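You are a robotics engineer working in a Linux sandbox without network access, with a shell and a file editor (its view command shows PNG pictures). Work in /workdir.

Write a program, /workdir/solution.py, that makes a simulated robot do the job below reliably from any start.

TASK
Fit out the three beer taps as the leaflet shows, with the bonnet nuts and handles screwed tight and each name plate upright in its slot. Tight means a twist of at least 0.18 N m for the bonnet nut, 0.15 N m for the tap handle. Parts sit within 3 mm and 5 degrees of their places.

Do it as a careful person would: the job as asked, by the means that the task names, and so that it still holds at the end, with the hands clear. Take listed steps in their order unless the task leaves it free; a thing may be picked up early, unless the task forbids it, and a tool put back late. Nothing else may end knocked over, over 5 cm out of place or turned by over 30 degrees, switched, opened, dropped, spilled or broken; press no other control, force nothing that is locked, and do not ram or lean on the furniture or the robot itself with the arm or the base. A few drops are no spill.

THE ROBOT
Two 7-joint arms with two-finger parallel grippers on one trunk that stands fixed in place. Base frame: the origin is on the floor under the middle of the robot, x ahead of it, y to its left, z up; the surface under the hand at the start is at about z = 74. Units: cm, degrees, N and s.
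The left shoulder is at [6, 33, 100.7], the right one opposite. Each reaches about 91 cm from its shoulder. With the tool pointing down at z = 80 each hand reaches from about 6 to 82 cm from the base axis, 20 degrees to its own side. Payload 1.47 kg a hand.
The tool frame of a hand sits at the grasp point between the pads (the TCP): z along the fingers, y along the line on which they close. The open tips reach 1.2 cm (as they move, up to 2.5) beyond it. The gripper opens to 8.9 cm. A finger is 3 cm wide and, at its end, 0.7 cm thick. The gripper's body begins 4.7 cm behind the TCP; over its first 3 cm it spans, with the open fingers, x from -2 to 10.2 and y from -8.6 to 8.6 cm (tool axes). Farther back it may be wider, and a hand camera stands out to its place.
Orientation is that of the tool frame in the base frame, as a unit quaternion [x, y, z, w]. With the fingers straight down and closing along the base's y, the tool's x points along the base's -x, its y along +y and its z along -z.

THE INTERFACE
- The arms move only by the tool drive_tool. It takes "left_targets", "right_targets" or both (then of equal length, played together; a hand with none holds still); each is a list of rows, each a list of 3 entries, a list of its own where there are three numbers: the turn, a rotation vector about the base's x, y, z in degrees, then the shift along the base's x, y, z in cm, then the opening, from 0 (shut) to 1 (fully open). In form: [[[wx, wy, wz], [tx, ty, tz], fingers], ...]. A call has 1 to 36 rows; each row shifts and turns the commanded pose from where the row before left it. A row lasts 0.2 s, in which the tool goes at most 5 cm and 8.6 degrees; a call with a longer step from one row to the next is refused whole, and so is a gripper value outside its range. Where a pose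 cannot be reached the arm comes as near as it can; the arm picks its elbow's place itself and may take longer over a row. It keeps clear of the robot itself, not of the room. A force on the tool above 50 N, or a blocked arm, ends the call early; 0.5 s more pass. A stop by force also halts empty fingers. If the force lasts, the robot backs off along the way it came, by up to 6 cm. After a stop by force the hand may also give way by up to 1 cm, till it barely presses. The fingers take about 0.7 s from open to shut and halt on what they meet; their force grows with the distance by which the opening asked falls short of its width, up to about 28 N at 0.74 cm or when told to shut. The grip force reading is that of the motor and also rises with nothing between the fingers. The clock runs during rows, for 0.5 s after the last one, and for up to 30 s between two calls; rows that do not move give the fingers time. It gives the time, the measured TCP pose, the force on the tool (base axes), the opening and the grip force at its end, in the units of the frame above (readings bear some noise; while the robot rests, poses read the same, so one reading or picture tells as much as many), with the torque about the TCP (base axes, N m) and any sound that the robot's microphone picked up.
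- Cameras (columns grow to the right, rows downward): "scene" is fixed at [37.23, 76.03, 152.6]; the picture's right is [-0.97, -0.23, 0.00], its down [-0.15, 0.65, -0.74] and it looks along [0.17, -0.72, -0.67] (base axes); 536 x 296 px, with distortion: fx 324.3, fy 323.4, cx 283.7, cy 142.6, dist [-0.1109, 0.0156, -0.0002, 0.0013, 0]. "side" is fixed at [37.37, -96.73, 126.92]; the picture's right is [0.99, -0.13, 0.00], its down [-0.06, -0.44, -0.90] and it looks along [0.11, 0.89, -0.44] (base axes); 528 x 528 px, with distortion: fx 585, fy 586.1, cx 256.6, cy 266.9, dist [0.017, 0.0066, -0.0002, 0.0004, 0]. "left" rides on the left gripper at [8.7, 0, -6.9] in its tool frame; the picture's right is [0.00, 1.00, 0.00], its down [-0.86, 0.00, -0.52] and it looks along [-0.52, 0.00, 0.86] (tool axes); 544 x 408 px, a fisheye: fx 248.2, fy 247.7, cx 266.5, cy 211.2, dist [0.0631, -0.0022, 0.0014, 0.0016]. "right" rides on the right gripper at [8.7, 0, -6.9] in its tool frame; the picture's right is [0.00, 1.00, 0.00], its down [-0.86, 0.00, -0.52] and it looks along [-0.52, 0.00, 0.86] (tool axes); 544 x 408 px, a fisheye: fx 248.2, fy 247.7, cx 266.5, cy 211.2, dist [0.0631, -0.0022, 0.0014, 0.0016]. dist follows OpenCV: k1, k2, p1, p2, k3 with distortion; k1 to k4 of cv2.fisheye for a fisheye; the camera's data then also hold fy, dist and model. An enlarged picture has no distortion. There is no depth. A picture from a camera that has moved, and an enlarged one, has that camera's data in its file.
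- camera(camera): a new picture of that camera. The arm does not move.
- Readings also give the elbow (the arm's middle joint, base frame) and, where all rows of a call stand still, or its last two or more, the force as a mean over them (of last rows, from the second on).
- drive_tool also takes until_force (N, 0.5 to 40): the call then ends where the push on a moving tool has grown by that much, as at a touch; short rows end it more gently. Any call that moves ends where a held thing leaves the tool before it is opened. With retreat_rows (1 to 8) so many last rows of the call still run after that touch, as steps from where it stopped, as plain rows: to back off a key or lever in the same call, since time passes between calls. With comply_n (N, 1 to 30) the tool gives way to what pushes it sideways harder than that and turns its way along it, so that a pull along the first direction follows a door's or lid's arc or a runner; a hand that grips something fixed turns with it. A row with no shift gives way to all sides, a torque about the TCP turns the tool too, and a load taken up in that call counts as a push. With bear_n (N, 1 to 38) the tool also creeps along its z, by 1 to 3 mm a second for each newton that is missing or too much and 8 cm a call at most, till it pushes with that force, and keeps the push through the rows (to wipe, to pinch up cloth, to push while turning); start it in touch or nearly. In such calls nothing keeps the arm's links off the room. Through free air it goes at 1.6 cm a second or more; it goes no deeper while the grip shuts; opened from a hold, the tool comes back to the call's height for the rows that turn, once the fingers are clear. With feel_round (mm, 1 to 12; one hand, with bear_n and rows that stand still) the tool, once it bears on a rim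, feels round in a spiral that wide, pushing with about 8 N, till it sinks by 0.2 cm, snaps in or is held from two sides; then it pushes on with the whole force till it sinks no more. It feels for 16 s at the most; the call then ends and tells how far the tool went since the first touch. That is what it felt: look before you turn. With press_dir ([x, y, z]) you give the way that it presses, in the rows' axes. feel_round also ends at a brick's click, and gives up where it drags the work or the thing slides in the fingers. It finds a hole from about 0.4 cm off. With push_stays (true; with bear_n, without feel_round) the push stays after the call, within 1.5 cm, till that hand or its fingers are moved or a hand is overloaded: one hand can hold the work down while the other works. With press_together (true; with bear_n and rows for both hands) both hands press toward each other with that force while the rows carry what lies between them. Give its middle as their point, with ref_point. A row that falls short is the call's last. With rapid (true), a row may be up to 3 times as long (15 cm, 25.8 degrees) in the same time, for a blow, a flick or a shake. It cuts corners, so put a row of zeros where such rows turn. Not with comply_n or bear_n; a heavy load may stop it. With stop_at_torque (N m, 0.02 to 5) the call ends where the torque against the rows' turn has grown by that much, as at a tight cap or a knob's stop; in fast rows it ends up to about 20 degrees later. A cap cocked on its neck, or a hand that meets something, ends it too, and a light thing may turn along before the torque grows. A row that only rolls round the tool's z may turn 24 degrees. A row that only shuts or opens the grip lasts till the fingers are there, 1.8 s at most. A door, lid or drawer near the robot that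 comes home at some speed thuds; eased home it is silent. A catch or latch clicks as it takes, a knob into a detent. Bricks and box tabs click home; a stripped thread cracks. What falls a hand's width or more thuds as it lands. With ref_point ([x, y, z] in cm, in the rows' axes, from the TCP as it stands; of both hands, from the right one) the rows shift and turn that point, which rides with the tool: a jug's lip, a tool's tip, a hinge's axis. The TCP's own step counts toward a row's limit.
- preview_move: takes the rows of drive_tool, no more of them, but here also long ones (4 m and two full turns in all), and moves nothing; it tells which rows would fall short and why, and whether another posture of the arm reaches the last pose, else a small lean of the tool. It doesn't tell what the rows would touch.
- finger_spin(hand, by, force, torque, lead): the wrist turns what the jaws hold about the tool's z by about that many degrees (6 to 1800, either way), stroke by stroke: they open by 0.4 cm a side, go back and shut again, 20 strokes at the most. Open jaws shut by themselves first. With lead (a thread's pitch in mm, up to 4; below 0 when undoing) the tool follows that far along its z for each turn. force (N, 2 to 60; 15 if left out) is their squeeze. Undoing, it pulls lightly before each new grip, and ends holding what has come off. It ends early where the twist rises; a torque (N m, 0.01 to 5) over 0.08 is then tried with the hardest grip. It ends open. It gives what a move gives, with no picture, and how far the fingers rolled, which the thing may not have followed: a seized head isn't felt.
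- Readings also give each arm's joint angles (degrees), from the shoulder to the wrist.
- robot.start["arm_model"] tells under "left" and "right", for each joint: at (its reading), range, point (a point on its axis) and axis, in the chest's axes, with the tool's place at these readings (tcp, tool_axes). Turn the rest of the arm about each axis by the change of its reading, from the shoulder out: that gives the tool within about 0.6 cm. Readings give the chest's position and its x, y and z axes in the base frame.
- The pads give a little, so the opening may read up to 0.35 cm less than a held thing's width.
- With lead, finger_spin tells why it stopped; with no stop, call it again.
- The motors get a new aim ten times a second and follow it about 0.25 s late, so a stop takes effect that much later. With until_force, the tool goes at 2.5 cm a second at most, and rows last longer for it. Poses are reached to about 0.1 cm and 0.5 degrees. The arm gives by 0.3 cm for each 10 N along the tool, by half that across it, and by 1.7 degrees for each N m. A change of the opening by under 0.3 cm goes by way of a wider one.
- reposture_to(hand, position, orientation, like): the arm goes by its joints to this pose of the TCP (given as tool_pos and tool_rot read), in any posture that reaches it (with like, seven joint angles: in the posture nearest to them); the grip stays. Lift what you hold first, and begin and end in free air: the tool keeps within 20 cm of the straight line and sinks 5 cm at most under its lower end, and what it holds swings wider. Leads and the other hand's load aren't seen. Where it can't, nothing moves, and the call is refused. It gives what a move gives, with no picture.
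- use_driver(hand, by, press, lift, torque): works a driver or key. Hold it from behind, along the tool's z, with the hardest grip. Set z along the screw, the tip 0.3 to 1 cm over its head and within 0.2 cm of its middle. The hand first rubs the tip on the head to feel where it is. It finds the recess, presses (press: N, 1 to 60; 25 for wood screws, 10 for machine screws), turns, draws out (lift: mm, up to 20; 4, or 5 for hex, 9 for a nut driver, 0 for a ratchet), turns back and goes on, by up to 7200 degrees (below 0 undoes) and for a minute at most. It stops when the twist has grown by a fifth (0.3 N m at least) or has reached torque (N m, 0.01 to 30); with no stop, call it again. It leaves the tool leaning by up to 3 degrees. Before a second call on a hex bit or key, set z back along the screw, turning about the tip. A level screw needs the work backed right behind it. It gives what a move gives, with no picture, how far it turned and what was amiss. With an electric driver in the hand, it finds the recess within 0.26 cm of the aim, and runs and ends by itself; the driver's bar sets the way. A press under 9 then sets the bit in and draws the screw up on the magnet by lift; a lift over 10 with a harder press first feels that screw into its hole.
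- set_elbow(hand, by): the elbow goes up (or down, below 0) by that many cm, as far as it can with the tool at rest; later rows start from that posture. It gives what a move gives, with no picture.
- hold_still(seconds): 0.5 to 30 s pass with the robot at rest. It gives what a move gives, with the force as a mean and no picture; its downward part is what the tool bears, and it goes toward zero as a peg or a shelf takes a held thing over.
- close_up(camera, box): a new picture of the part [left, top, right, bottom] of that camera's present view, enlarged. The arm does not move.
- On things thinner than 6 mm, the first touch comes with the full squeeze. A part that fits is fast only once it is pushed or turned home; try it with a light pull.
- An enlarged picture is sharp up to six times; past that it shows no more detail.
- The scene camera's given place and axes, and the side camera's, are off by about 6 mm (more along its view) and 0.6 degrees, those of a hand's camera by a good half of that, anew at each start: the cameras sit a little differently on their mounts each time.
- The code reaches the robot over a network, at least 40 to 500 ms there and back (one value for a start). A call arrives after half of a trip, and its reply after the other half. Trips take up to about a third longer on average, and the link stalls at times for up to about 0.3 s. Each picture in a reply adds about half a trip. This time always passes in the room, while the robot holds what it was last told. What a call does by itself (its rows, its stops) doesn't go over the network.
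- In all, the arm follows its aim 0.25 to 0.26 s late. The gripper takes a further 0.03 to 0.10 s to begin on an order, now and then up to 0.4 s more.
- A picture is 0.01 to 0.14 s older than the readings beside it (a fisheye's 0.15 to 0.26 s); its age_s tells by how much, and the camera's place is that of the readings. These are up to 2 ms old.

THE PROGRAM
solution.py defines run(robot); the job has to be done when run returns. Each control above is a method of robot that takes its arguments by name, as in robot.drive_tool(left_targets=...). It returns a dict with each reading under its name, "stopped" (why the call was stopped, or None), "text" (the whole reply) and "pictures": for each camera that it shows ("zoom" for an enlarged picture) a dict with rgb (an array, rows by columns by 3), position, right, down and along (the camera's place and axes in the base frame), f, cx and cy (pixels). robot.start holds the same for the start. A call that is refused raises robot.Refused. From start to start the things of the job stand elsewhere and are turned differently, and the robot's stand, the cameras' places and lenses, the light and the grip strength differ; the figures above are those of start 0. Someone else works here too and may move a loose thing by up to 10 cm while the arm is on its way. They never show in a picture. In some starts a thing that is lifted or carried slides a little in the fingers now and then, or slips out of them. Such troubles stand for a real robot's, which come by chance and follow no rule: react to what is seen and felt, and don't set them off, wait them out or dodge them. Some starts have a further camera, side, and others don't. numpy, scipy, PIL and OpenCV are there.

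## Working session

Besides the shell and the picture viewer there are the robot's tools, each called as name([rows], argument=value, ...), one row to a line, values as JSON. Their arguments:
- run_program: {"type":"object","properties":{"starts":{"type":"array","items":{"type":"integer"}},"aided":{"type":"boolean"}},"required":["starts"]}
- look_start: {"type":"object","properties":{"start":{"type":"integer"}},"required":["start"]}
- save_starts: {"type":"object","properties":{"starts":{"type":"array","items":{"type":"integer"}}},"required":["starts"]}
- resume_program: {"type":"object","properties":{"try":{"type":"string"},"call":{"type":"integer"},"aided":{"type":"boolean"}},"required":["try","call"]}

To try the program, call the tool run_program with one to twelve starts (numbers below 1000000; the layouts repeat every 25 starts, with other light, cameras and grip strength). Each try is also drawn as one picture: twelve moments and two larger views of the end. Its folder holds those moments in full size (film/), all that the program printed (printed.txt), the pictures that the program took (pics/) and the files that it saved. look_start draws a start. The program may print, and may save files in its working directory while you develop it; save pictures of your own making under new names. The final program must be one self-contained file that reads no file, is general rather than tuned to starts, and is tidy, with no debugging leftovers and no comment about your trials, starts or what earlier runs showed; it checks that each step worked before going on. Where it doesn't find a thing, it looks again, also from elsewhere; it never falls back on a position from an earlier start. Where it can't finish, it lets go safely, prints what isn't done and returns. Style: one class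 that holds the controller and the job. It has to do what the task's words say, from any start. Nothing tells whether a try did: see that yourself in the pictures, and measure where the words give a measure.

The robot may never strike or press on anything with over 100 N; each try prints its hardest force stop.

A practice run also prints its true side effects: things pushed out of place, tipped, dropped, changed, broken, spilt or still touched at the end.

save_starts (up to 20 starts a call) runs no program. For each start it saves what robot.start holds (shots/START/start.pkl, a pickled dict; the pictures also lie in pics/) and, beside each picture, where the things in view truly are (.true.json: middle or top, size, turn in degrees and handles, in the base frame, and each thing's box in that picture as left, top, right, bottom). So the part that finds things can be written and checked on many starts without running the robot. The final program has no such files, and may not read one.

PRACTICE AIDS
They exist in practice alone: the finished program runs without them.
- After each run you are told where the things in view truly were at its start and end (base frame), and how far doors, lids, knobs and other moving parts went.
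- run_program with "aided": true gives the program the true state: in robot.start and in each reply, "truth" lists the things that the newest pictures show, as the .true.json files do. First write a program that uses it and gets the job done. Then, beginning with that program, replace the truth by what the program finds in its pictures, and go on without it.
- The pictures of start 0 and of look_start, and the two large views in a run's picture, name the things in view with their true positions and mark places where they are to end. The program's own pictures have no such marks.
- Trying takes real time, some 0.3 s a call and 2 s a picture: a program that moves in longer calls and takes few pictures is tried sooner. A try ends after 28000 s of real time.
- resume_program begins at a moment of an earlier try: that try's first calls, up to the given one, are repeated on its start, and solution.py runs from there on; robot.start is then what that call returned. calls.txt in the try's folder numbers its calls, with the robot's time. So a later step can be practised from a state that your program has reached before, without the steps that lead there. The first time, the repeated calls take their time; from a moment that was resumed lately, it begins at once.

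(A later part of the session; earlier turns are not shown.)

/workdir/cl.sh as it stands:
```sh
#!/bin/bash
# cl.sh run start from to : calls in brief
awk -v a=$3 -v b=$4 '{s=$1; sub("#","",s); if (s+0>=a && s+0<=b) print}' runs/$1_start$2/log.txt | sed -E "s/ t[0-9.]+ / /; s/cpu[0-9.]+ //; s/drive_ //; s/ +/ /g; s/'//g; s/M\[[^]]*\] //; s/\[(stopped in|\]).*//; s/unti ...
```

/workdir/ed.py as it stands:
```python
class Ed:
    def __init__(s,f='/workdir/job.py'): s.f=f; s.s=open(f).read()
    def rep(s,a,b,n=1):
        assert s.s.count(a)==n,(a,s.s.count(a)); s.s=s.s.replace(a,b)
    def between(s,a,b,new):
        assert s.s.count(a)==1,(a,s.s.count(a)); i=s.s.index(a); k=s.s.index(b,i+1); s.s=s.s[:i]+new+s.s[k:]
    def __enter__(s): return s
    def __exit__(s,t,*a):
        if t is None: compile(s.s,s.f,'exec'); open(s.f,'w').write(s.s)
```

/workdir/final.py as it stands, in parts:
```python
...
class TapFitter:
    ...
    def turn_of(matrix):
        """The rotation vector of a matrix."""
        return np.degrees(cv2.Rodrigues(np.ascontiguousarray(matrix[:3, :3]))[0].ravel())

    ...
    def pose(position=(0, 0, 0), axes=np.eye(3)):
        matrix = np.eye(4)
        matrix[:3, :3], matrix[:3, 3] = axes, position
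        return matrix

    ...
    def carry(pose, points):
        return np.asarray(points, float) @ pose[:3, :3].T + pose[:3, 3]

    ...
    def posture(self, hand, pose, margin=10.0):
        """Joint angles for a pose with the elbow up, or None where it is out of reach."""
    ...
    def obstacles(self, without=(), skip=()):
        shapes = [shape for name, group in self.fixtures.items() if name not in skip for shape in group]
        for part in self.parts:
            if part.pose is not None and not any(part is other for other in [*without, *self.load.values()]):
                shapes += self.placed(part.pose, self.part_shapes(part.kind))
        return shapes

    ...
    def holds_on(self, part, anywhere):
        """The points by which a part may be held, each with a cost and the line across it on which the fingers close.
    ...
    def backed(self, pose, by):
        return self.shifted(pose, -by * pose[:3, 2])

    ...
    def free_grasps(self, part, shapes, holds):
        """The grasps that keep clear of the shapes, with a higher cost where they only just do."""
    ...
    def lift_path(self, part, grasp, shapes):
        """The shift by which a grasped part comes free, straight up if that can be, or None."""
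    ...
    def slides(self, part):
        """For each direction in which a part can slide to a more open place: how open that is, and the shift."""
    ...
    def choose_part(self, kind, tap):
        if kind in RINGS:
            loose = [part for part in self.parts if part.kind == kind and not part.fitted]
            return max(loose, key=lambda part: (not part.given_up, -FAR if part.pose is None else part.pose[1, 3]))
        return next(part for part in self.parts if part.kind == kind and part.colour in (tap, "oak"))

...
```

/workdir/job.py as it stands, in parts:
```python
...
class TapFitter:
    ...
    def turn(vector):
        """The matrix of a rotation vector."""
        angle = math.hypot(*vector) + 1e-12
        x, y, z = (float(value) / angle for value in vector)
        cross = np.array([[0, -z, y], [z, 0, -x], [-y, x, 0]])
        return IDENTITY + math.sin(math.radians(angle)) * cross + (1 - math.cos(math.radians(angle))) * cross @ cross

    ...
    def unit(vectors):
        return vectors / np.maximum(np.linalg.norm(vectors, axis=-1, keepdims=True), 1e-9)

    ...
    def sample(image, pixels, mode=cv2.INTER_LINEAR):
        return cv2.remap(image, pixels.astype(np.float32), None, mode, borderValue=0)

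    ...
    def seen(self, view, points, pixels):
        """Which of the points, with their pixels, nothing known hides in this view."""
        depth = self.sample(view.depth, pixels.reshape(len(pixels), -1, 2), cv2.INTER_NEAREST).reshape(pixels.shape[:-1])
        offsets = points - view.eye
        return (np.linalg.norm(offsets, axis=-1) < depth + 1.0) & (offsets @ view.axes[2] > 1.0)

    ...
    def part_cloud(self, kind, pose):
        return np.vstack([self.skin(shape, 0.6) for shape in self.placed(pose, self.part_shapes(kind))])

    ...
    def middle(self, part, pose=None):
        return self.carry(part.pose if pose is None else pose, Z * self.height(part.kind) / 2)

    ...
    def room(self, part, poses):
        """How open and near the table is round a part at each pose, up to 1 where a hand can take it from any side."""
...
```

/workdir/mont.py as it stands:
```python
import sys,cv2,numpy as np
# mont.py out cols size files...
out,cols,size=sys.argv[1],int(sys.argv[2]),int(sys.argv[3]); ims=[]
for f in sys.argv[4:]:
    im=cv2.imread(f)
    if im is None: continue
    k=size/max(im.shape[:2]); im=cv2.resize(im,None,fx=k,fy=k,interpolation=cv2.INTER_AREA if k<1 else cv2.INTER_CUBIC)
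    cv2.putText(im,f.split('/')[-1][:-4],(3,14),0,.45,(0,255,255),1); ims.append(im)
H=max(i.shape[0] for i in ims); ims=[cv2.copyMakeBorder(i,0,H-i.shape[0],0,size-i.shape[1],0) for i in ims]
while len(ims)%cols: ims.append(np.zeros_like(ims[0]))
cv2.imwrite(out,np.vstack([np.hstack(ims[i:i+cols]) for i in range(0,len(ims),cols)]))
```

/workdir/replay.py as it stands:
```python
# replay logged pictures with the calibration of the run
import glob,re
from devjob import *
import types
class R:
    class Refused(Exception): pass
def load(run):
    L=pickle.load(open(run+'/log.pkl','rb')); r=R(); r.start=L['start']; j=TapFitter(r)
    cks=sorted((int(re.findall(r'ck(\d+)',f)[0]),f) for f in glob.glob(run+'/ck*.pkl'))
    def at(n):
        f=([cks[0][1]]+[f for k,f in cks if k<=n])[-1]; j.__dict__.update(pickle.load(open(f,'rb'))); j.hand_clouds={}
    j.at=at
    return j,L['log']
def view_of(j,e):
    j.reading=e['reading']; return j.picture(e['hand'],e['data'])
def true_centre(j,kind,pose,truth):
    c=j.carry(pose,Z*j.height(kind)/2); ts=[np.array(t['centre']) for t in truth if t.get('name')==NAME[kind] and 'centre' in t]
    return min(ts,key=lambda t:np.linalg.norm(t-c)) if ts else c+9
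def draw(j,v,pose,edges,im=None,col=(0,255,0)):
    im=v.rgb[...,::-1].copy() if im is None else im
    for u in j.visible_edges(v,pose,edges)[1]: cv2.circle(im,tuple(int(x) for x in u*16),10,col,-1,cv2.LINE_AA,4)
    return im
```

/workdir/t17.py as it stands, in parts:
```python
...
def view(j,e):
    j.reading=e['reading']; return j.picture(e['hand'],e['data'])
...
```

View /workdir/m.png

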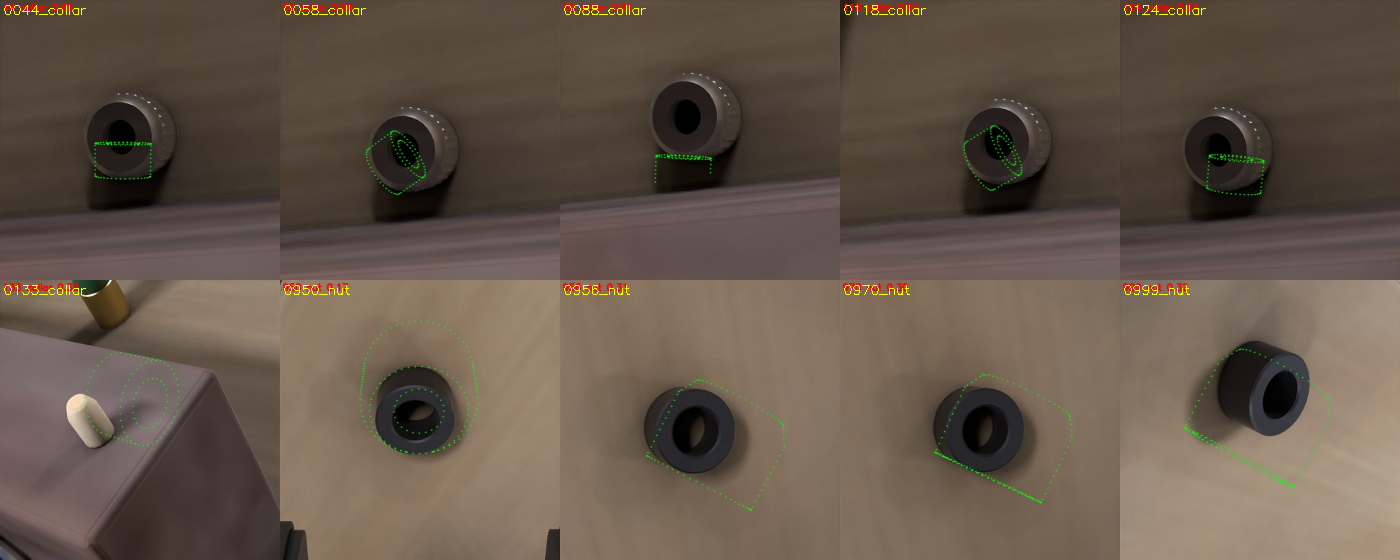

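```bash
cd /workdir && sed -n '43,67p;104,131p;383,408p;1054,1086p;1637,1736p;1791,1841p;1903,1916p' job.py
```

```text
# Half sizes of the flat parts, and radius and height along the profile of the turned ones.
BOXES = {"rail": np.array([2.7, 17.4, 0.8]), "plate": np.array([0.25, 3.0, 3.0])}
PROFILES = {
    "washer": np.array([(0.55, 0.4), (0.55, 0), (0.84, 0), (0.84, 0.77), (0.55, 0.77), (0.55, 0.4)]),
    "collar": np.array([(0.55, 0.5), (0.55, 0), (0.93, 0), (0.93, 1.08), (0.55, 1.08), (0.55, 0.5)]),
    "nut": np.array([(1.14, 1.0), (1.14, 0), (1.34, 0), (1.34, 1.6), (1.1, 2.0), (0.56, 2.0), (0.56, 1.0)]),
    "handle": np.array([(0.5, 0), (0.94, 0), (0.94, 1.6), (1.04, 2.4), (0.93, 3.3), (1.06, 5.0), (1.26, 6.8), (1.4, 7.8),
                        (1.39, 8.6), (1.18, 9.2), (0.8, 9.5), (0, 9.5)])}
PLATE_CORNER = 1.8
# The turns in which a part can rest: upright, lying, and those that only lead to upright by way of lying.
RESTS = {"rail": [0 * Z], "plate": [0 * Z, Y * 90, X * 90, X * 180], "washer": [0 * Z, Y * 90], "collar": [0 * Z, Y * 90],
         "nut": [0 * Z, Y * 90, Y * 180], "handle": [0 * Z, Y * 86.5]}

# For each kind of part: its width between the pads, the height on it at which they hold and the least that they may
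# reach, the radius of a close look, the point to watch while it is held, the share of its edges that a picture has to
# bear out while it is loose and once it is seated, where its foot is put, and the push for that.
Kind = namedtuple("Kind", "width hold floor view watch sure seated seat push")
KINDS = {
    "rail": Kind(5.4, 0.8, 0.15, 12.0, Z * 1.6, 0.65, 0.65, np.array([0, 0, 10.0]), 12),
    "plate": Kind(6.0, 3.8, 2.3, 5.0, Z * 2.5, 0.55, 0.55, np.array([0, 0, 10.0]), 8),
    "washer": Kind(1.7, 0.45, 0.12, 2.5, Z * 0.4, 0.6, 0.55, np.array([LEVER[0], 0, 8.8]), 8),
    "nut": Kind(2.7, 0.9, 0.3, 3.0, Z * 1.0, 0.6, 0.6, np.array([LEVER[0], 0, 8.65]), 8),
    "collar": Kind(1.87, 0.6, 0.2, 2.5, Z * 0.5, 0.72, 0.55, np.array([LEVER[0], 0, 9.95]), 8),
    "handle": Kind(2.8, 8.1, 5.0, 6.0, Z * 4.5, 0.68, 0.68, np.array([LEVER[0], 0, 11.7]), 4)}

    def __init__(self, robot):
        self.robot = robot
        self.reading = robot.start
        self.mount_error = {hand: np.zeros(6) for hand in HANDS}
        self.opening = {hand: min(FULL_OPENING, self.reading[hand + "_opening"]) for hand in HANDS}
        self.lens = {hand: robot.start["pictures"][hand] for hand in HANDS}
        chest = self.pose(self.reading["chest position"], np.array(self.reading["chest axes"]).T)
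        self.arm = {}
        for hand, model in robot.start["arm_model"].items():
            self.arm[hand] = SimpleNamespace(
                at=np.array(model["at"]), limits=np.array(model["range"]),
                points=self.carry(chest, np.array(model["point"])),
                axes=np.array(model["axis"]) @ chest[:3, :3].T,
                tool=chest @ self.pose(model["tcp"], np.array(model["tool_axes"]).T))
        self.table_colours = {hand: [] for hand in HANDS}
        self.hand_clouds = {}
        self.random = np.random.default_rng(0)
        self.block = None
        self.load = {hand: None for hand in HANDS}
        self.table = self.box([50, 0, TABLE - 5], [80, 90, 5])
        self.slots = []
        self.fixtures = {}
        kinds = [(kind, colour) for kind in ("plate", "handle") for colour in TAPS] + [("rail", "oak")]
        kinds += [("washer", "orange"), ("nut", "steel"), ("collar", "black")] * 3
        self.parts = [SimpleNamespace(kind=kind, colour=colour, pose=None, inspected=False, not_at=[], failed=[],
                                      fitted=False, given_up=False, doubted=False, turned=0.0, near=None)
                      for kind, colour in kinds]

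    def tip(opening):
        """How far the fingertips reach beyond the TCP."""
        return np.sqrt(5.5 ** 2 - (opening / 2 - 0.9) ** 2) - 2.95

    def hand_shapes(self, opening):
        """The gripper as boxes in its tool frame; the two pads come first."""
        tip, gap = self.tip(opening), opening / 2
        outer = np.array([gap + 2.6, tip - 6.14])
        base = np.array([3.5, -9.09])
        along = self.unit(outer - base)
        elbow = base + 4.5 * along + 2.0 * np.array([along[1], -along[0]])
        shapes = [self.box([0, side * (gap + 0.35), tip - 2.1], [1.55, 0.35, 2.1]) for side in (1, -1)]
        for side in (1, -1):
            shapes.append(self.box([0, side * (gap + 1.0), tip - 2.5], [0.85, 0.3, 1.6]))
            for start, end, width in ((np.array([gap + 1.15, tip - 4.5]), outer, 1.3), (outer, elbow, 0.65),
                                      (elbow, base, 0.65)):
                middle, span = (start + end) / 2, end - start
                shapes.append(self.box([0, side * middle[0], middle[1]], [width, 0.6, np.linalg.norm(span) / 2 + 0.45],
                                       self.turn(X * -side * np.degrees(np.arctan2(*span)))))
        return shapes + [
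            self.box([0, 0, -6.3], [2.6, 5.2, 1.7]), self.box([0, 0, -9.75], [3.2, 5.1, 1.75]),
            self.box([0, 0, -13.25], [3.75, 4.7, 1.75]), self.box([-4.5, 0, -10.2], [1.4, 2.5, 2.0]),
            self.box([6.05, 0, -10.8], [2.9, 0.55, 0.55], self.turn(Y * -33)),
            self.box([9.3, 0, -8.3], [1.25, 1.25, 1.25], self.turn(Y * -31)),
            self.rod([0, 0, -15], [0, 0, -29], 4.6)]

    def height(kind):
        return 2 * BOXES[kind][2] if kind in BOXES else PROFILES[kind][:, 1].max()

    def middle(self, part, pose=None):
        return self.carry(part.pose if pose is None else pose, Z * self.height(part.kind) / 2)

    @staticmethod
    def stance(part):
        """How a part rests: 0 upright, 1 lying, 2 in a way that leads to upright only by way of lying."""
        up = part.pose[2, :3]
        if abs(up[2]) < 0.7:
            return 2 if part.kind == "plate" and abs(up[1]) > 0.7 else 1
        return 2 if up[2] < 0 and len(RESTS[part.kind]) > 2 else 0

    def stood(self, part, axes, ground):
        """The pose of a part that is so turned, with its middle over a point and its lowest point on it."""
        pose = self.pose(axes=axes)
        return self.shifted(pose, ground - [*self.middle(part, pose)[:2], self.part_cloud(part.kind, pose)[:, 2].min()])

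    def guesses(self, part, eye, any_way):
        """Poses that a part may have which is seen from the eye: as it is thought to rest, or in any way."""
        centre = self.middle(part)
        grounds = np.unique(self.grounded(centre + self.grid((-2, -2), (3, 3), 0, 2), part)[..., 2].round(2))
        if any_way and part.kind != "rail":
            turns = [self.turn(Z * yaw) @ self.turn(rest) for rest in RESTS[part.kind]
                     for yaw in range(0, 360, 12 if part.kind == "plate" or 0 < rest[1] < 180 else 360)]
            poses = [self.stood(part, axes, np.r_[centre[:2], ground]) for axes in turns for ground in grounds]
        else:
            rises = grounds - self.grounded(centre, part)[2]
            poses = [self.shifted(part.pose, Z * rise) for rise in rises if abs(rise) < (2 if part.kind in PROFILES else 0.01)]
        slant = (eye - centre) * [1, 1, 0] / (eye - centre)[2]
        return [self.shifted(pose, slant * (self.middle(part, pose) - centre)[2]) for pose in poses]

    def leaning(self):
        """Tool axes with the fingers down or leaning in any direction, each with a cost."""
        leans = [0 * Z] + [self.turn(Z * bearing) @ Y * lean for lean in (12, 22, 32, 42, 52, 62) for bearing in range(0, 360, 15)]
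        return [(np.linalg.norm(lean) / 200, self.turn(lean) @ self.downward(0)) for lean in leans]

    def touches(self, part):
        """Poses of the shut hand with its lowest corner or edge on top of a part, each with a cost."""
        top = np.array([*self.middle(part)[:2], self.part_cloud(part.kind, part.pose)[:, 2].max()])
        tips = np.array([[x, y, self.tip(0) - 0.05] for x in (-1.35, 1.35) for y in (-0.7, 0.7)])
        slippery = part.kind not in RINGS or self.stance(part) == 1
        for (cost, axes), yaw in itertools.product(self.leaning(), range(0, 360, 15)):
            axes = axes @ self.turn(Z * yaw)
            heights = tips @ axes[2]
            lowest = tips[heights < heights.min() + 0.15]
            for aside in (0, 1, -1) if np.ptp(lowest[:, 0]) else (0,):
                yield (cost + 1.5 * slippery + 0.05 * len(lowest) + 0.15 * abs(aside),
                       self.pose(top - axes @ (lowest.mean(0) + X * aside), axes))

    def hooks(self, part, direction):
        """Poses of the shut hand with a flat side of its fingers just behind a part that is to go in a direction, each with a cost."""
        frame = self.pose(self.grounded(self.middle(part), part), np.array([direction, np.cross(Z, direction), Z]).T)
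        cloud = self.part_cloud(part.kind, np.linalg.inv(frame) @ part.pose)
        cloud = cloud[np.abs(cloud[:, 1]) < 1.7]
        rear, top = cloud[:, 0].min() - 0.25, cloud[:, 2].max()
        depth = max(0.3, top - 0.7)
        fingers = self.skin(self.box(Z * (self.tip(0) - 1.5), [1.55, 0.7, 1.5]), 0.25)
        for (cost, axes), yaw in itertools.product(self.leaning(), range(0, 360, 90)):
            axes = self.spun(self.pose(axes=axes), np.cross(Y, axes[:, 2]))[:3, :3] @ self.turn(Z * yaw)
            points = fingers @ axes.T
            points = points[points[:, 2] < points[:, 2].min() + top - depth + 0.3]
            front = points[points[:, 0] > points[:, 0].max() - 0.3]
            place = [rear - front[:, 0].max(), -front[:, 1].mean(), depth - points[:, 2].min()]
            yield cost + 1.1 - 0.2 * np.ptp(front[:, 1]), frame @ self.pose(place, axes)

    def clear_contacts(self, contacts, shapes, count):
        """The best of the contacts to which the shut hand can come, each with its cost, its pose and its gap to the shapes."""
        cloud = self.hand_cloud(0)
        approach = [lambda pose, by=by: self.shifted(self.backed(pose, by), Z * (0.6 if by else -0.15)) for by in (0, 0.1, 2, 4, HOVER)]
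        costs, poses = map(np.array, zip(*contacts))
        for thinning, keep in ((12, len(poses)), (3, count), (1, count)):
            gaps = self.gaps(cloud[::thinning], poses, approach, shapes)
            best = [i for i in np.argsort(costs - np.minimum(gaps, 1.0)) if gaps[i] > 0.1][:keep]
            costs, poses, gaps = costs[best], poses[best], gaps[best]
            if not best:
                break
        return list(zip(costs, poses, gaps))

    def slides(self, part):
        """For each direction in which a part can slide to a more open place: how open that is, and the shift."""
        cloud = self.part_cloud(part.kind, np.eye(4))
        shapes = self.obstacles(without=[part], skip=("boards",))
        ground, found = self.grounded(self.middle(part), part)[2], []
        for bearing in range(0, 360, 15):
            shifts = np.outer(np.arange(0, 16.1, 0.5), self.turn(Z * bearing)[:, 0])
            poses = [self.shifted(part.pose, shift) for shift in shifts]
            gaps = self.clearances(cloud, poses, shapes)
            level = np.array([np.all(self.grounded(self.carry(pose, cloud[::5]), part)[:, 2] <= ground + 0.1) for pose in poses])
            free = np.cumprod((gaps > min(gaps[0] - 0.03, 0.3)) & level)
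            room = self.room(part, poses)
            worth = free * (np.minimum(room, 0.85) - room[0] - np.arange(len(poses)) / 400)
            if worth.max() > 0.1:
                found.append((worth.max(), shifts[worth.argmax()]))
        return sorted(found, key=lambda slide: -slide[0])

    def drags(self, part):
        """Plans to draw a part into the open with the fingertips behind it or on it, the best first."""
        slides = self.slides(part)[:10] if self.is_low(part) else []
        shapes, options = self.obstacles(without=[part]), []
        on_top = self.clear_contacts(self.touches(part), shapes, 120) if slides else []
        for worth, shift in slides:
            contacts = on_top + self.clear_contacts(self.hooks(part, self.unit(shift)), shapes, 50)
            way = [lambda pose, share=share: self.shifted(pose, shift * share) for share in np.linspace(0, 1, 11)[1:]]
            gaps = self.gaps(self.hand_cloud(0)[::2], [pose for _, pose, _ in contacts], way, shapes) if contacts else []
            options += [(cost - min(gap, onward, 0.8) - 1.5 * worth, pose, shift)
                        for (cost, pose, gap), onward in zip(contacts, gaps) if onward > 0.1]
        for _, pose, shift in sorted(options, key=lambda option: option[0]):
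            for hand in sorted(HANDS, key=lambda hand: -SIDE[hand] * pose[1, 3]):
                if not self.has_failed(part, hand, pose) and all(
                        self.posture(hand, one) is not None for one in (pose, self.backed(pose, HOVER), self.shifted(pose, shift))):
                    yield Plan(hand, pose, shift)

    def drag(self, part):
        """Draw a part into the open with the fingertips. Returns whether there was a way to try that."""
        plan = self.hover(self.drags(part), 0.0)
        if plan is None:
            return False
        hand = plan.hand
        part.failed.append(plan)
        self.approach(hand, part, self.shifted(plan.pose, Z * 0.6))
        touching = self.creep(hand, self.shifted(plan.pose, -0.5 * Z), force=2.5, step=0.15)
        self.note("touch", touching, self.tool(hand)[:3, 3] - plan.pose[:3, 3], plan.shift, plan.pose[:3, 3] - self.middle(part), plan.pose[:3, 2])
        start = self.tool(hand)
        pressure = {"bear_n": 7 if part.kind == "rail" else 4, "press_dir": [0, 0, -1]} if touching else {}
        self.follow(hand, self.line(start, self.shifted(start, plan.shift), step=0.3), until_force=12, **pressure)
        part.pose, part.inspected = self.shifted(part.pose, (self.tool(hand) - start)[:3, 3] * [1, 1, 0]), False
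        self.creep(hand, self.shifted(self.tool(hand), 1.2 * Z - 0.4 * self.unit(plan.shift)), force=12)
        self.back_away(hand)
        self.locate(part)
        return True

    def is_low(self, part):
        return self.part_cloud(part.kind, part.pose)[:, 2].max() < TABLE + 4.5

    def move_aside(self, part, away_from=()):
        """Carry or draw a part into the open. Returns whether there was a way to try that."""
        self.locate(part)
        for place in self.open_places(part, away_from):
            hand = self.fetch(part, place)
            if hand is not None:
                self.set_aside(hand, place)
                return True
        return self.drag(part) or self.withdraw(part)

    def set_aside(self, hand, place):
        (self.put_on if place.seat else self.put_down)(hand, place)

    def way_out(self, part, gone):
        """A plan by which a part could be moved aside if the other parts named were gone, or None."""
        poses = [other.pose for other in gone]
        for other in gone:
            other.pose = None
        transfers = (plan for place in self.open_places(part) for plan in self.transfers(part, place))
        plan = next(itertools.chain(transfers, self.drags(part), self.withdrawals(part)), None)
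        for other, pose in zip(gone, poses):
            other.pose = pose
        return plan

    def free(self, part):
        """Move a part that cannot be taken to its seat, or else those that are in the way."""
        if self.move_aside(part):
            return
        others = [other for other in self.parts if other is not part and other.pose is not None and not other.fitted and other.kind != "plate"]
        cloud = self.part_cloud(part.kind, part.pose)
        gaps = [self.distances(cloud, self.placed(other.pose, self.part_shapes(other.kind)), 25.0).min() for other in others]
        blockers = [others[i] for i in np.argsort(gaps) if gaps[i] < 25]
        plan = self.way_out(part, blockers) if blockers else None
        if plan is None:
            part.inspected, part.failed = False, []
            if part.kind in RINGS:
                self.rule_out(part)
            raise self.Setback("there is no way to take the %s" % part.kind)
        for other in blockers[::-1]:
            rest = [one for one in blockers if one is not other]
            simpler = self.way_out(part, rest) if rest else None
            if simpler is not None:
                blockers, plan = rest, simpler
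        self.note("blockers", [(other.kind, (self.middle(other) - self.block[:3, 3]).round()) for other in blockers])
        swept = [shape for pose in (part.pose, *plan.way[::3]) for shape in self.placed(pose, self.part_shapes(part.kind))]
        for other in blockers:
            self.move_aside(other, away_from=swept)

    def confirm(self, part, hand=None):
        """Check that a part is on its seat: with the hand that is there, and in doubt from a better place."""
        part.fitted = hand is not None and self.sits(hand, part)
        if not part.fitted:
            hand = self.face(part)
            part.fitted = hand is None or self.sits(hand, part)
        if not part.fitted:
            self.lose(part, self.middle(part))

    @staticmethod
    def lose(part, near):
        """Forget where a part is, but for the place round which to look for it."""
        part.pose, part.near, part.inspected, part.doubted, part.failed, part.turned = None, near, False, True, [], 0.0
```

```bash
cd /workdir && sed -n '553,574p;1286,1335p;1352,1379p;1402,1474p' job.py; ls runs/036_start135/ck* | tr '\n' ' '
```

```text
    def find_furniture(self, views):
        """The leaflet and the two pale boards, as obstacles."""
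        patches = [("paper", 0, (0.3, 3, -21, 21), 1), ("paper", 0, (-3, -0.3, -21, 21), -0.5),
                   ("paper", 0, (-2, 1.5, 22, 25), -0.25), ("paper", 0, (-2, 1.5, -25, -22), -0.25)]
        score, pose = self.spot(views, patches, np.arange(-30, 51, 2.5), ((45, -45), (110, 85)))[0]
        self.fixtures["leaflet"] = []
        if score > 0.3:
            lean = self.turn(Y * 28.5)
            self.fixtures["leaflet"] = self.placed(pose, [self.box(lean @ [0.4, 0, 15], [0.6, 21.8, 15.3], lean),
                                                          self.box([12, 0, 0.2], [12.5, 23.2, 0.2])])
        self.occlude(views, self.fixtures["leaflet"])
        boards = []
        for side, half in ((1, PEG_BOARD), (-1, RACK)):
            middle = self.carry(self.block, [0, side * 36, 0])[:2]
            patches = self.framed("pale", 0.9, half[0], half[1], 0.2, 1.2)
            score, pose = self.spot(views, patches, [self.turn_of(self.block)[2]], (middle - 18, middle + 18))[0]
            if score > 0.15:
                boards.append(self.placed(pose, [self.box(Z * half[2], half)])[0])
                if side > 0:
                    self.fixtures["pegs"] = self.placed(pose, [self.rod(PEG * i * [1, 1, 0], PEG * [i, i, 1], 0.9) for i in (-1, 0, 1)])
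        self.fixtures["boards"] = boards

    def grasp_pose(self, axes, width, floor):
        """The tool's pose with its pads round the origin, as deep as they may go without passing the floor."""
        pad = (self.grid((-1.5, -3.8), (1.51, 0.01), 0, 0.1).reshape(-1, 3)[:, [0, 2, 1]] + Z * self.tip(width)) @ axes.T
        height = max(floor - pad[:, 2].min(), -(self.tip(width) - 2.2) * axes[2, 2])
        chord = pad[np.abs(pad[:, 2] + height - max(0.0, floor)) < 0.25].mean(0)
        return self.pose([*-chord[:2], height], axes)

    def holds_on(self, part, anywhere):
        """The points by which a part may be held, each with a cost and the line across it on which the fingers close.

        With anywhere, those are added that only do for carrying."""
        hold, axes = Z * KINDS[part.kind].hold, part.pose[:3, :3]
        if part.kind == "rail":
            return [(abs(by) / 2, hold + Y * by, axes[:, 0]) for by in (0, 3, -3, 6, -6)]
        if part.kind == "plate":
            return [(0, hold, axes[:, 1])] + [(0.5, Z * BOXES["plate"][2], axes[:, 2])] * anywhere
        lying = self.stance(part) == 1
        offsets = [0] + ([-1.5, -3, -4.5, -6.5] if lying else [1.2, 2.0]) * (part.kind == "handle" and anywhere)
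        ends = [(2, Z * self.height(part.kind) / 2, axes[:, 2])] * (part.kind in RINGS and lying and anywhere)
        return ends + [(abs(by) / 2, hold + Z * by, self.unit(np.cross(Z, axes[:, 2])) if lying else None) for by in offsets]

    def grasps(self, part, holds):
        """Ways to take a part as it rests, as pairs of a cost and a tool pose."""
        kind, upright = KINDS[part.kind], self.stance(part) == 0
        lowest = self.part_cloud(part.kind, part.pose)[:, 2].min()
        asides = (0, 0.5, -0.5, 0.9, -0.9) if part.kind in RINGS or upright == (part.kind == "handle") else (0,)
        found = []
        for cost, hold, across in holds:
            anchor = self.carry(part.pose, hold)
            ground = self.grounded(anchor, part)[2]
            floor = max(ground, lowest - 0.1, anchor[2] - 1.5) + 0.14
            if upright:
                floor = max(lowest + kind.floor, ground + 0.14)
            if across is None:
                turns = [self.turn(Z * yaw) for yaw in range(0, 360, 15)]
            elif abs(across[2]) < 0.5:
                yaw = np.degrees(np.arctan2(across[1], across[0]))
                turns = [self.turn(self.swing(across * [1, 1, 0], across)) @ self.turn(Z * (yaw + by)) for by in (90, -90)]
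                floor += abs(across[2]) * (kind.width / 2 + SLACK)
            else:
                continue
            for pitch in (0, 15, -15, 30, -30, 45, -45, 55, -55, 65):
                level = self.grasp_pose(self.downward(0, pitch), kind.width, floor - anchor[2])
                for aside in asides:
                    pose = self.shifted(level, X * aside)
                    x, _, z = np.linalg.inv(pose)[:3, 3]
                    if aside == 0 or min(1.55 - abs(x), self.tip(kind.width) - z) > 0.25:
                        found += [(cost + abs(pitch) / 12 + (pitch < 0) + 2.5 * abs(aside), self.pose(anchor, axes) @ pose) for axes in turns]
        return found

    def free_grasps(self, part, shapes, holds):
        """The grasps that keep clear of the shapes, with a higher cost where they only just do."""
        grasps = self.grasps(part, holds)
        if not grasps:
            return []
        costs, poses = zip(*grasps)
        width = KINDS[part.kind].width
        approach = [lambda pose, by=by: self.backed(pose, by) for by in (0, 1.5, 3.5, HOVER)]
        gaps = self.gaps(self.hand_cloud(width + SLACK), poses, approach, shapes)
        gaps = np.minimum(gaps, self.gaps(self.hand_cloud(width), poses, approach[:1], shapes))
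        own = self.gaps(self.hand_cloud(width + SLACK), poses, approach[:1], self.placed(part.pose, self.part_shapes(part.kind)))
        return [(cost + 4 * max(0, 1 - gap / 1.2) ** 2 + 5 * self.end_on(part, pose), pose)
                for cost, pose, gap, clear in zip(costs, poses, gaps, own) if gap > 0.12 and clear > 0.1]

    def end_on(self, part, grasp):
        """Whether the camera would look along a handle so held, and not see how it leans."""
        return part.kind == "handle" and abs(self.unit(grasp[:3, :3] @ MOUNT) @ part.pose[:3, 2]) > 0.92

    def lift_path(self, part, grasp, shapes):
        """The shift by which a grasped part comes free, straight up if that can be, or None."""
        cloud = np.vstack([self.hand_cloud(KINDS[part.kind].width), self.part_cloud(part.kind, np.linalg.inv(grasp) @ part.pose)])
        shapes = [shape for shape in shapes if shape.half[2] > 0.75]
        for shift in [Z * 4.0] + ([] if part.kind == "plate" else [-5.0 * grasp[:3, 2], -8.0 * grasp[:3, 2]]):
            gaps = self.clearances(cloud, [self.shifted(grasp, shift * share) for share in (0, 0.25, 0.5, 0.75, 1)], shapes)
            if gaps[1:].min() >= min(gaps[0], 0.1) - 0.02 and gaps[-1] > 0.3:
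                return shift
        return None

    def has_failed(part, hand, pose):
        return any(hand == plan.hand and np.sum(pose[:3, :3] * plan.pose[:3, :3]) > 2.85 for plan in part.failed)

    def transfers(self, part, target, shapes=None):
        """Plans by which a part can be taken to the target, the best first."""
        shapes = self.obstacles(without=[part]) if shapes is None else shapes
        options, verdicts = [], {}
        for cost, grasp in self.free_grasps(part, shapes, self.holds_on(part, anywhere=not target.seat)):
            lean = np.degrees(np.arccos(np.clip(-target.poses[0][2, :3] @ part.pose[:3, :3].T @ grasp[:3, 2], -1, 1)))
            cost += max(0, lean - 45) / 6 * (abs(target.poses[0][2, 2]) > 0.5 or part.kind in BOXES)
            for hand in HANDS:
                if not self.has_failed(part, hand, grasp):
                    away = max(0, -SIDE[hand] * (grasp[1, 3] + target.poses[0][1, 3])) / 40
                    options.append((cost + away - 0.2 * np.sum(grasp[:3, :3] * self.tool(hand)[:3, :3]), hand, grasp))
        for _, hand, grasp in sorted(options, key=lambda option: option[0]):
            in_hand = np.linalg.inv(grasp) @ part.pose
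            key = hand, tuple(in_hand[:3, 2 * (part.kind in PROFILES):].round(1).ravel())
            if verdicts.get(key) is False or any(self.posture(hand, self.backed(grasp, by)) is None for by in (0, HOVER)):
                continue
            if key not in verdicts:
                verdicts[key] = self.can_place(hand, part, in_hand, target)
            lift = self.lift_path(part, grasp, shapes) if verdicts[key] else None
            if lift is not None and self.posture(hand, self.shifted(grasp, lift)) is not None:
                yield Plan(hand, grasp, lift)

    def seat(self, kind, tap):
        """Where a part is put on: the poses that it may have there, and from how high it is lowered."""
        pose = self.block @ self.pose(KINDS[kind].seat + Y * TAPS.get(tap, 0))
        yaws = range(0, 360, 180 if kind in BOXES else 15)
        entry = {"rail": DOWEL[2], "plate": 11.6}.get(kind, LEVER[2])
        return SimpleNamespace(poses=[pose @ self.pose(axes=self.turn(Z * yaw)) for yaw in yaws], seat=True,
                               rise=entry + 1.5 - KINDS[kind].seat[2])

    def room(self, part, poses):
        """How open and near the table is round a part at each pose, up to 1 where a hand can take it from any side."""
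        cloud = self.part_cloud(part.kind, np.eye(4))[::9]
        shapes = self.obstacles(without=[part]) + self.placed(self.block, [self.box([TABLE_EDGE - 10, 0, 0], [10, 80, 1])])
        raised = [self.shifted(pose, Z * 7) for pose in poses]
        stretch = np.min([np.linalg.norm(np.array(poses)[:, :2, 3] - arm.points[1, :2], axis=1) for arm in self.arm.values()], axis=0)
        return np.min([self.clearances(cloud, poses, shapes) / 3, self.clearances(cloud, raised, shapes, 6.0) / 6,
                       (REACH + 16 - stretch) / 14], axis=0)

    def open_places(self, part, away_from=()):
        """Targets for a part that is set aside, the better first: nearer to upright, with its top to the robot, as it rests."""
        stance, rests, around = self.stance(part), RESTS[part.kind], range(0, 360, 30)
        if part.kind == "plate" and stance < 2:
            others = self.obstacles(without=[part], skip=tuple(self.fixtures))
            for slot in self.slots:
                if self.distances(self.middle(part, slot)[None], others)[0] > 1:
                    yield SimpleNamespace(poses=[slot, slot @ self.pose(axes=self.turn(Z * 180))], seat=True, rise=3.0)
        if stance > (part.kind not in RINGS):
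            for drop, flip in itertools.product((0.4, 1.3), (0, 180) if part.kind == "plate" else (0,)):
                yield self.open_place(part, self.turn(rests[stance - 1]) @ self.turn(Z * flip), around, away_from, drop)
        if stance == 1:
            yield self.open_place(part, self.turn(rests[1]), (150, 180, 210), away_from)
        if stance or part.kind != "plate":
            yield self.open_place(part, part.pose[:3, :3], around, away_from)

    def open_place(self, part, axes, yaws, away_from, drop=0.0):
        """A target on the open table, where both hands reach, for a part so turned; it may be let go from a little above it."""
        places = self.carry(self.block, self.grid((-26, -36), (-7, 37), 0, 3).reshape(-1, 3))
        ways = np.linalg.norm((places - self.middle(part))[:, :2], axis=1)
        turned = [self.stood(part, self.turn(Z * yaw) @ axes, Z * drop) for yaw in yaws]
        room = np.array([self.room(part, [self.shifted(pose, place) for place in places])
                         for pose in (turned[:1] if part.kind in RINGS else turned)])
        costs = np.linalg.norm(places[:, :2] - [44, 0], axis=1) / 30 + ways / 40 + 9 * (ways < 4) - 8 * room
        if self.part_cloud(part.kind, turned[0])[:, 2].max() > 5:
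            costs += np.maximum(0, 26 - np.linalg.norm(places - self.block[:3, 3], axis=1)) / 4
        costs += (25 - self.distances(places, away_from, 25.0)) / 4
        best = np.argsort(costs + np.zeros((len(turned), 1)), axis=None, kind="stable")[:36]
        return SimpleNamespace(poses=[self.shifted(turned[i // len(places)], places[i % len(places)]) for i in best],
                               seat=False, rise=3.0, drop=drop)

runs/036_start135/ck139.pkl runs/036_start135/ck274.pkl runs/036_start135/ck289.pkl runs/036_start135/ck304.pkl runs/036_start135/ck318.pkl runs/036_start135/ck333.pkl runs/036_start135/ck349.pkl runs/036_start135/ck368.pkl runs/036_start135/ck421.pkl runs/036_start135/ck474.pkl runs/036_start135/ck523.pkl runs/036_start135/ck539.pkl runs/036_start135/ck554.pkl runs/036_start135/ck569.pkl runs/036_start135/ck614.pkl runs/036_start135/ck950.pkl 
```

```bash
cd /workdir && cat > t43.py <<'E'
from replay import *
j,L=load('runs/036_start135'); j.at(614)
e=[e for e in L if e.get('kind')=='handle' and e['n']>614][0]; j.reading=e['reading']
p=j.choose_part('handle','green'); B=np.linalg.inv(j.block)
print('foot',j.carry(B,p.pose[:3,3]).round(1),'axis',p.pose[:3,2].round(2),len(p.failed))
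for k in ('leaflet','boards'):
    for s in j.fixtures[k]: print(k,j.carry(B,s.pose[:3,3]).round(1),s.half,j.turn_of(s.pose).round(0))
p.failed=[]
sh=j.obstacles(without=[p])
g=j.free_grasps(p,sh,j.holds_on(p,True)); print(len(g))
for c,q in sorted(g,key=lambda x:x[0])[:12]: print(round(c,1),j.carry(np.linalg.inv(p.pose),q[:3,3]).round(1),q[:3,2].round(2),q[:3,0].round(2),[[j.posture(h,j.backed(q,b)) is not None for b in (0,HOVER)] for h in HANDS], j.lift_path(p,q,sh))
print([(round(w,2),s.round(1)) for w,s in j.slides(p)])
import matplotlib
E
python3 t43.py 2>&1 | tail -22; grep -E "^#" runs/036_start135/log.txt | awk '{s=$1; sub("#","",s); if (s+0>612 && s+0<706) print}' | grep -v seen | cut -c1-130; d=runs/036_start135/ov; python3 mont.py m.png 3 400 $d/0070_handle.jpg $d/0102_handle.jpg $d/0944_handle.jpg
```

```text
foot [ 2.8 20.   1. ] axis [0.5  0.86 0.05] 3
leaflet [19.2 22.6 13. ] [ 0.6 21.8 15.3] [-3. 28. 12.]
leaflet [23.5 23.5  0.2] [12.5 23.2  0.2] [ 0.  0. 12.]
boards [-2.5 32.   0.5] [6.   8.   0.45] [0. 0. 0.]
boards [ -2.5 -31.5   0.3] [6.5 9.  0.3] [0. 0. 0.]
3
4.1 [-1.6  0.   7.8] [ 0.13  0.22 -0.97] [0.48 0.84 0.26] [[False, False], [False, False]] [0. 0. 4.]
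4.9 [-1.6  0.   8.6] [-0.13 -0.22 -0.97] [-0.48 -0.84  0.26] [[False, False], [False, False]] [0. 0. 4.]
8.9 [-2.   0.   2.2] [-0.25 -0.43 -0.87] [-0.43 -0.75  0.5 ] [[False, False], [False, False]] [0. 0. 4.]
[(np.float64(0.13), array([0.5, 0.9, 0. ])), (np.float64(0.13), array([0.4, 0.2, 0. ])), (np.float64(0.12), array([0.5, 0.1, 0. ])), (np.float64(0.12), array([0.4, 1.4, 0. ])), (np.float64(0.12), array([0.5, 0. , 0. ])), (np.float64(0.12), array([0.7, 0.7, 0. ])), (np.float64(0.11), array([ 0.5, -0.1,  0. ]))]
Traceback (most recent call last):
  File "/workdir/t43.py", line 13, in <module>
    import matplotlib
ModuleNotFoundError: No module named 'matplotlib'
#614 t1591.5 ===== fit_part handle green
#614 t1591.5 free handle [ 5.14 24.11  1.22]
#619 t1612.3 touch False [ 0.09  0.05 -0.52] [0.5 0.  0. ] [-3.11  0.22  3.51] [-0.   -0.21 -0.98]
#628 t1626.9 free handle [ 5.17 24.16  1.16]
#634 t1653.0 touch False [-0.05 -0.08 -0.48] [0.5 0.  0. ] [-3.12  0.22  3.52] [-0.   -0.21 -0.98]
#643 t1672.0 free handle [ 5.19 24.15  1.21]
#649 t1700.1 touch False [ 0.06  0.01 -0.47] [ 0.48 -0.13  0.  ] [-3.25  0.88  3.43] [ 0.37  0.   -0.93]
#660 t1730.4 free handle [ 5.24 24.1   1.2 ]
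#665 t1752.3 touch False [ 0.    0.03 -0.55] [0.39 1.45 0.  ] [-1.72 -4.38  3.62] [ 0.17 -0.65 -0.74]
#675 t1776.0 free handle [ 5.19 24.13  1.16]
#681 t1804.2 touch False [-0.03 -0.05 -0.43] [0.48 0.13 0.  ] [-4.53 -1.31  3.62] [ 0.36 -0.1  -0.93]
#690 t1821.7 free handle [ 5.16 24.15  1.29]
#696 t1846.8 touch False [-0.05  0.03 -0.56] [0.5  0.87 0.  ] [-2.77 -3.73  3.55] [-0.   -0.67 -0.74]
#705 t1861.2 SETBACK the handle could not be brought to its seat
#705 t1861.2 free handle [ 5.18 24.13  1.14]
```

View /workdir/m.png

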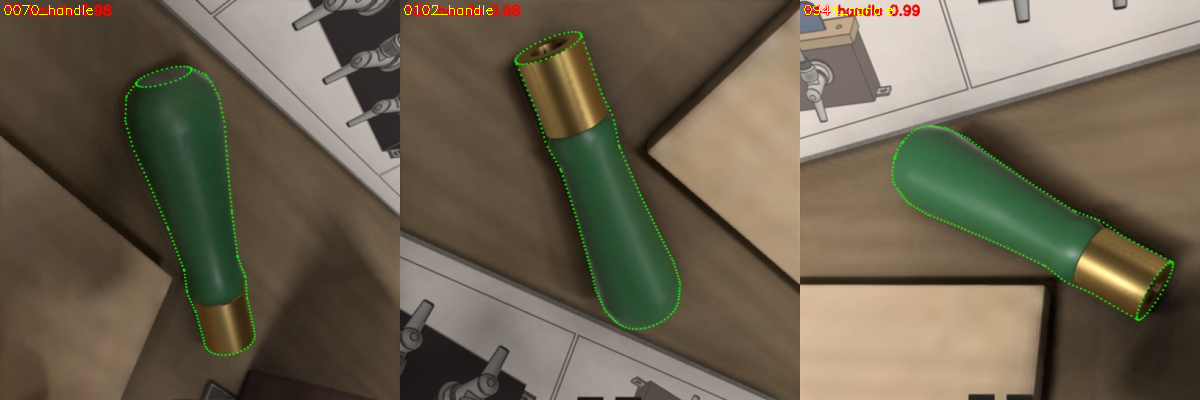

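```bash
cd /workdir && cat > e1.py <<'E'
from ed import Ed
with Ed() as e:
    e.rep('''        return ends + [(abs(by) / 2, hold + Z * by, self.unit(np.cross(Z, axes[:, 2])) if lying else None) for by in offsets]
''','''        if not lying:
            return [(abs(by) / 2, hold + Z * by, None) for by in offsets]
        return ends + [(abs(by) / 2 + abs(roll) / 6, hold + Z * by, self.turn(axes[:, 2] * roll) @ self.unit(np.cross(Z, axes[:, 2])))
                       for by in offsets for roll in ((0, 9, -9, 17, -17) if part.kind == "handle" else (0,))]
''')
    e.rep('''        top = np.array([*self.middle(part)[:2], self.part_cloud(part.kind, part.pose)[:, 2].max()])
''','''        cloud, centre = self.part_cloud(part.kind, part.pose), self.middle(part)[:2]
        top = np.array([*centre, cloud[np.linalg.norm(cloud[:, :2] - centre, axis=1) < 1.6, 2].max()])
''')
    e.rep('''            worth = free * (np.minimum(room, 0.85) - room[0] - np.arange(len(poses)) / 400)
''','''            worth = free * (np.minimum(room, 0.85) - room[0] - np.arange(len(poses)) / 400)
            worth[:3] = 0
''')
    e.rep('''        depth = self.sample(view.depth, pixels.reshape(len(pixels), -1, 2), cv2.INTER_NEAREST).reshape(pixels.shape[:-1])
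''','''        if pixels.size == 0:
            return np.zeros(pixels.shape[:-1], bool)
        depth = self.sample(view.depth, pixels.reshape(len(pixels), -1, 2), cv2.INTER_NEAREST).reshape(pixels.shape[:-1])
''')
E
python3 e1.py; sed -i '$d' t43.py; python3 t43.py | cut -c1-150; sed -n '/def part_shapes/,/def patterns/p;/def match/,/def search(/p' job.py; ./cl.sh 036 148 757 766 170
```

```text
foot [ 2.8 20.   1. ] axis [0.5  0.86 0.05] 3
leaflet [19.2 22.6 13. ] [ 0.6 21.8 15.3] [-3. 28. 12.]
leaflet [23.5 23.5  0.2] [12.5 23.2  0.2] [ 0.  0. 12.]
boards [-2.5 32.   0.5] [6.   8.   0.45] [0. 0. 0.]
boards [ -2.5 -31.5   0.3] [6.5 9.  0.3] [0. 0. 0.]
37
4.1 [-1.6  0.   7.8] [ 0.13  0.22 -0.97] [0.48 0.84 0.26] [[False, False], [False, False]] [0. 0. 4.]
4.3 [-1.7  0.3  8.2] [ 0.13 -0.08 -0.99] [-0.51 -0.86  0.  ] [[False, False], [False, False]] [0. 0. 4.]
4.3 [-1.7  0.3  8.2] [ 0.13 -0.08 -0.99] [0.51 0.86 0.  ] [[False, False], [False, False]] [0. 0. 4.]
4.9 [-1.6  0.   8.6] [-0.13 -0.22 -0.97] [-0.48 -0.84  0.26] [[False, False], [False, False]] [0. 0. 4.]
5.8 [-2.  -0.3  7.7] [-0.    0.3  -0.95] [0.51 0.82 0.26] [[False, False], [False, False]] [0. 0. 4.]
5.9 [-1.9  0.6  8.2] [ 0.25 -0.15 -0.96] [-0.51 -0.86  0.  ] [[True, True], [False, False]] [0. 0. 4.]
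5.9 [-1.9  0.6  8.2] [ 0.25 -0.15 -0.96] [0.51 0.86 0.  ] [[True, True], [False, False]] [0. 0. 4.]
6.0 [-1.9  0.3  8.7] [-0.   -0.3  -0.95] [-0.53 -0.81  0.26] [[False, False], [False, False]] [0. 0. 4.]
6.1 [-2.1 -0.6  5.2] [-0.25  0.14 -0.96] [0.49 0.87 0.  ] [[False, False], [False, False]] [0. 0. 4.]
6.2 [-2.   0.3  7.7] [ 0.26  0.15 -0.95] [0.46 0.85 0.26] [[True, True], [False, False]] [0. 0. 4.]
6.3 [-2.  -0.3  7.2] [-0.26 -0.15 -0.95] [-0.44 -0.86  0.26] [[False, False], [False, False]] [0. 0. 4.]
6.6 [-2.3 -0.7  6.6] [-0.12  0.36 -0.92] [0.54 0.81 0.25] [[False, False], [False, False]] [0. 0. 4.]
[(np.float64(0.12), array([0.4, 1.4, 0. ])), (np.float64(0.12), array([0.8, 1.3, 0. ]))]
    def part_shapes(self, kind):
        """A part in its own frame, whose origin is the middle of its foot."""
        if kind in BOXES:
            return [self.box(Z * BOXES[kind][2], BOXES[kind])]
        if kind == "handle":
            return [self.rod(Z * 0, Z * 4.5, 1.05), self.rod(Z * 4.5, Z * 9.5, 1.4)]
        radius, height = np.max(PROFILES[kind], axis=0)
        return [self.rod(Z * 0, Z * height, radius)]

    def part_cloud(self, kind, pose):
        return np.vstack([self.skin(shape, 0.6) for shape in self.placed(pose, self.part_shapes(kind))])

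    def patterns(self, part):
    def match(self, view, pose, edges, reach):
        """For each edge point, the picture's edge within reach (cm) across it, and a weight."""
        points, pixels, normals = self.visible_edges(view, pose, edges)
        scale = view.focal[0] / np.linalg.norm(self.carry(pose, points) - view.eye, axis=1)
        if len(points) == 0:
            return SimpleNamespace(points=points, pixels=pixels, normals=normals, weights=scale, scale=scale)
        reach = max(2.0, reach * np.median(scale))
        steps = np.arange(-reach - 4, reach + 4.1, 0.5)
        across = pixels[:, None] + steps[:, None] * normals[:, None]
        image = self.contrasts(view)
        profile = sum(self.sample(image, across + aside * normals[:, None, ::-1] * [-1, 1]) for aside in (-1.5, 0, 1.5)) / 3
        slope = np.linalg.norm(gaussian_filter1d(profile, 2.0, axis=1, order=1), axis=2) * 2
        peaks = (slope >= np.roll(slope, 1, axis=1)) & (slope > np.roll(slope, -1, axis=1)) & (np.abs(steps) <= reach)
        rating = peaks * np.sqrt(slope) * np.exp(-0.5 * (steps / reach) ** 2)
        at, every = np.clip(rating.argmax(1), 1, len(steps) - 2), np.arange(len(points))
        before, peak, after = (slope[every, at + k] for k in (-1, 0, 1))
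        offsets = steps[at] + 0.25 * (before - after) / np.minimum(before - 2 * peak + after, -1e-6)
        weights = peaks[every, at] * np.clip(peak / 0.025 - 0.4, 0, 1)
        return SimpleNamespace(points=points, pixels=pixels + (offsets * peaks[every, at])[:, None] * normals,
                               normals=normals, weights=weights, scale=scale)

    def fit(self, views, edges, place, spread, reaches, matches=None):
        """Adjust values, of the given spread about zero, till the edges of the thing at place(values) lie on those seen.

        Returns its pose and the share of its edges that the pictures bear out, along or across the thing, whichever is less."""
        values, spread = np.zeros(len(spread)), np.array(spread, float)

        def misses(trial):
            pose = place(trial)
            return np.concatenate([np.sum((self.project(view, self.carry(pose, m.points)) - m.pixels) * m.normals, axis=1)
                                   / m.scale for view, m in zip(views, matches)])

        for stage, reach in enumerate(reaches):
            if stage or matches is None:
                matches = [self.match(view, place(values), edges, reach) for view in views]
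            strengths = np.concatenate([m.weights for m in matches])
            miss = misses(values)
            slopes = np.array([misses(values + step) - miss for step in np.diag(spread * 0.01)]).T * 100
            change = np.zeros(len(values))
            for tolerance in reach / np.array([1.5, 3, 5, 5]):
                weights = strengths / (1 + ((miss + slopes @ change) / tolerance) ** 2) / 0.04 ** 2
                change = -np.linalg.solve((slopes.T * weights) @ slopes + np.eye(len(values)),
                                          (slopes.T * weights) @ miss + values / spread)
            values = values + change * spread
        borne_out = strengths * (np.abs(misses(values)) < 0.045 + 1.3 / np.concatenate([m.scale for m in matches]))
        normals = np.vstack([m.normals for m in matches])
        along = np.abs(normals @ np.linalg.eigh(normals.T @ normals)[1][:, 1]) > 0.7
        return place(values), min(borne_out[group].sum() / max(group.sum(), 10) for group in (along, ~along))

    def search(self, views, edges, poses, step):
 #757 l rows12 rel[-35.22 -33.04 8.82] z[ 0.02 0.01 -1. ] op8.91 F[-0.2, -0.2, -0.3] j[-60 -50 112 104 52 64 92] 
 #760 l rows7 rel[-36.18 -34.49 7.84] z[ 0.16 0.17 -0.97] op8.91 F[0.2, -0.2, 0.4] j[-58 -59 110 96 45 68 103] [left hand out of reach, approached as far as the arm can: 
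#760 SETBACK the left arm did not arrive
 #761 l rows4 rel[-34.98 -33.47 8.79] z[ 0.02 0.02 -1. ] op8.91 F[-0.4, -0.4, -0.5] j[-61 -51 112 102 52 65 92] 
 #764 l rows7 rel[-36.27 -35.19 7.14] z[ 0.24 0.25 -0.94] op8.91 F[-0.7, -0.1, 0.2] j[-93 -38 162 92 -8 62 138] [left hand out of reach, approached as far as the arm can:
#764 SETBACK the left arm did not arrive
#764 ===== fit_part rail None
 #765 l rows8 rel[-36.54 -35.1 34.02] z[ 0.23 0.25 -0.94] op8.91 F[0.1, -0.1, -0.4] j[-86 -32 148 59 -2 101 125] 
 #766 repost l rows0 rel[-36.52 -35.06 34.04] z[ 0. -0. -1.] op8.91 F[0.4, 0.2, 0.2] j[ 66 18 1 75 0 87 128] 
```

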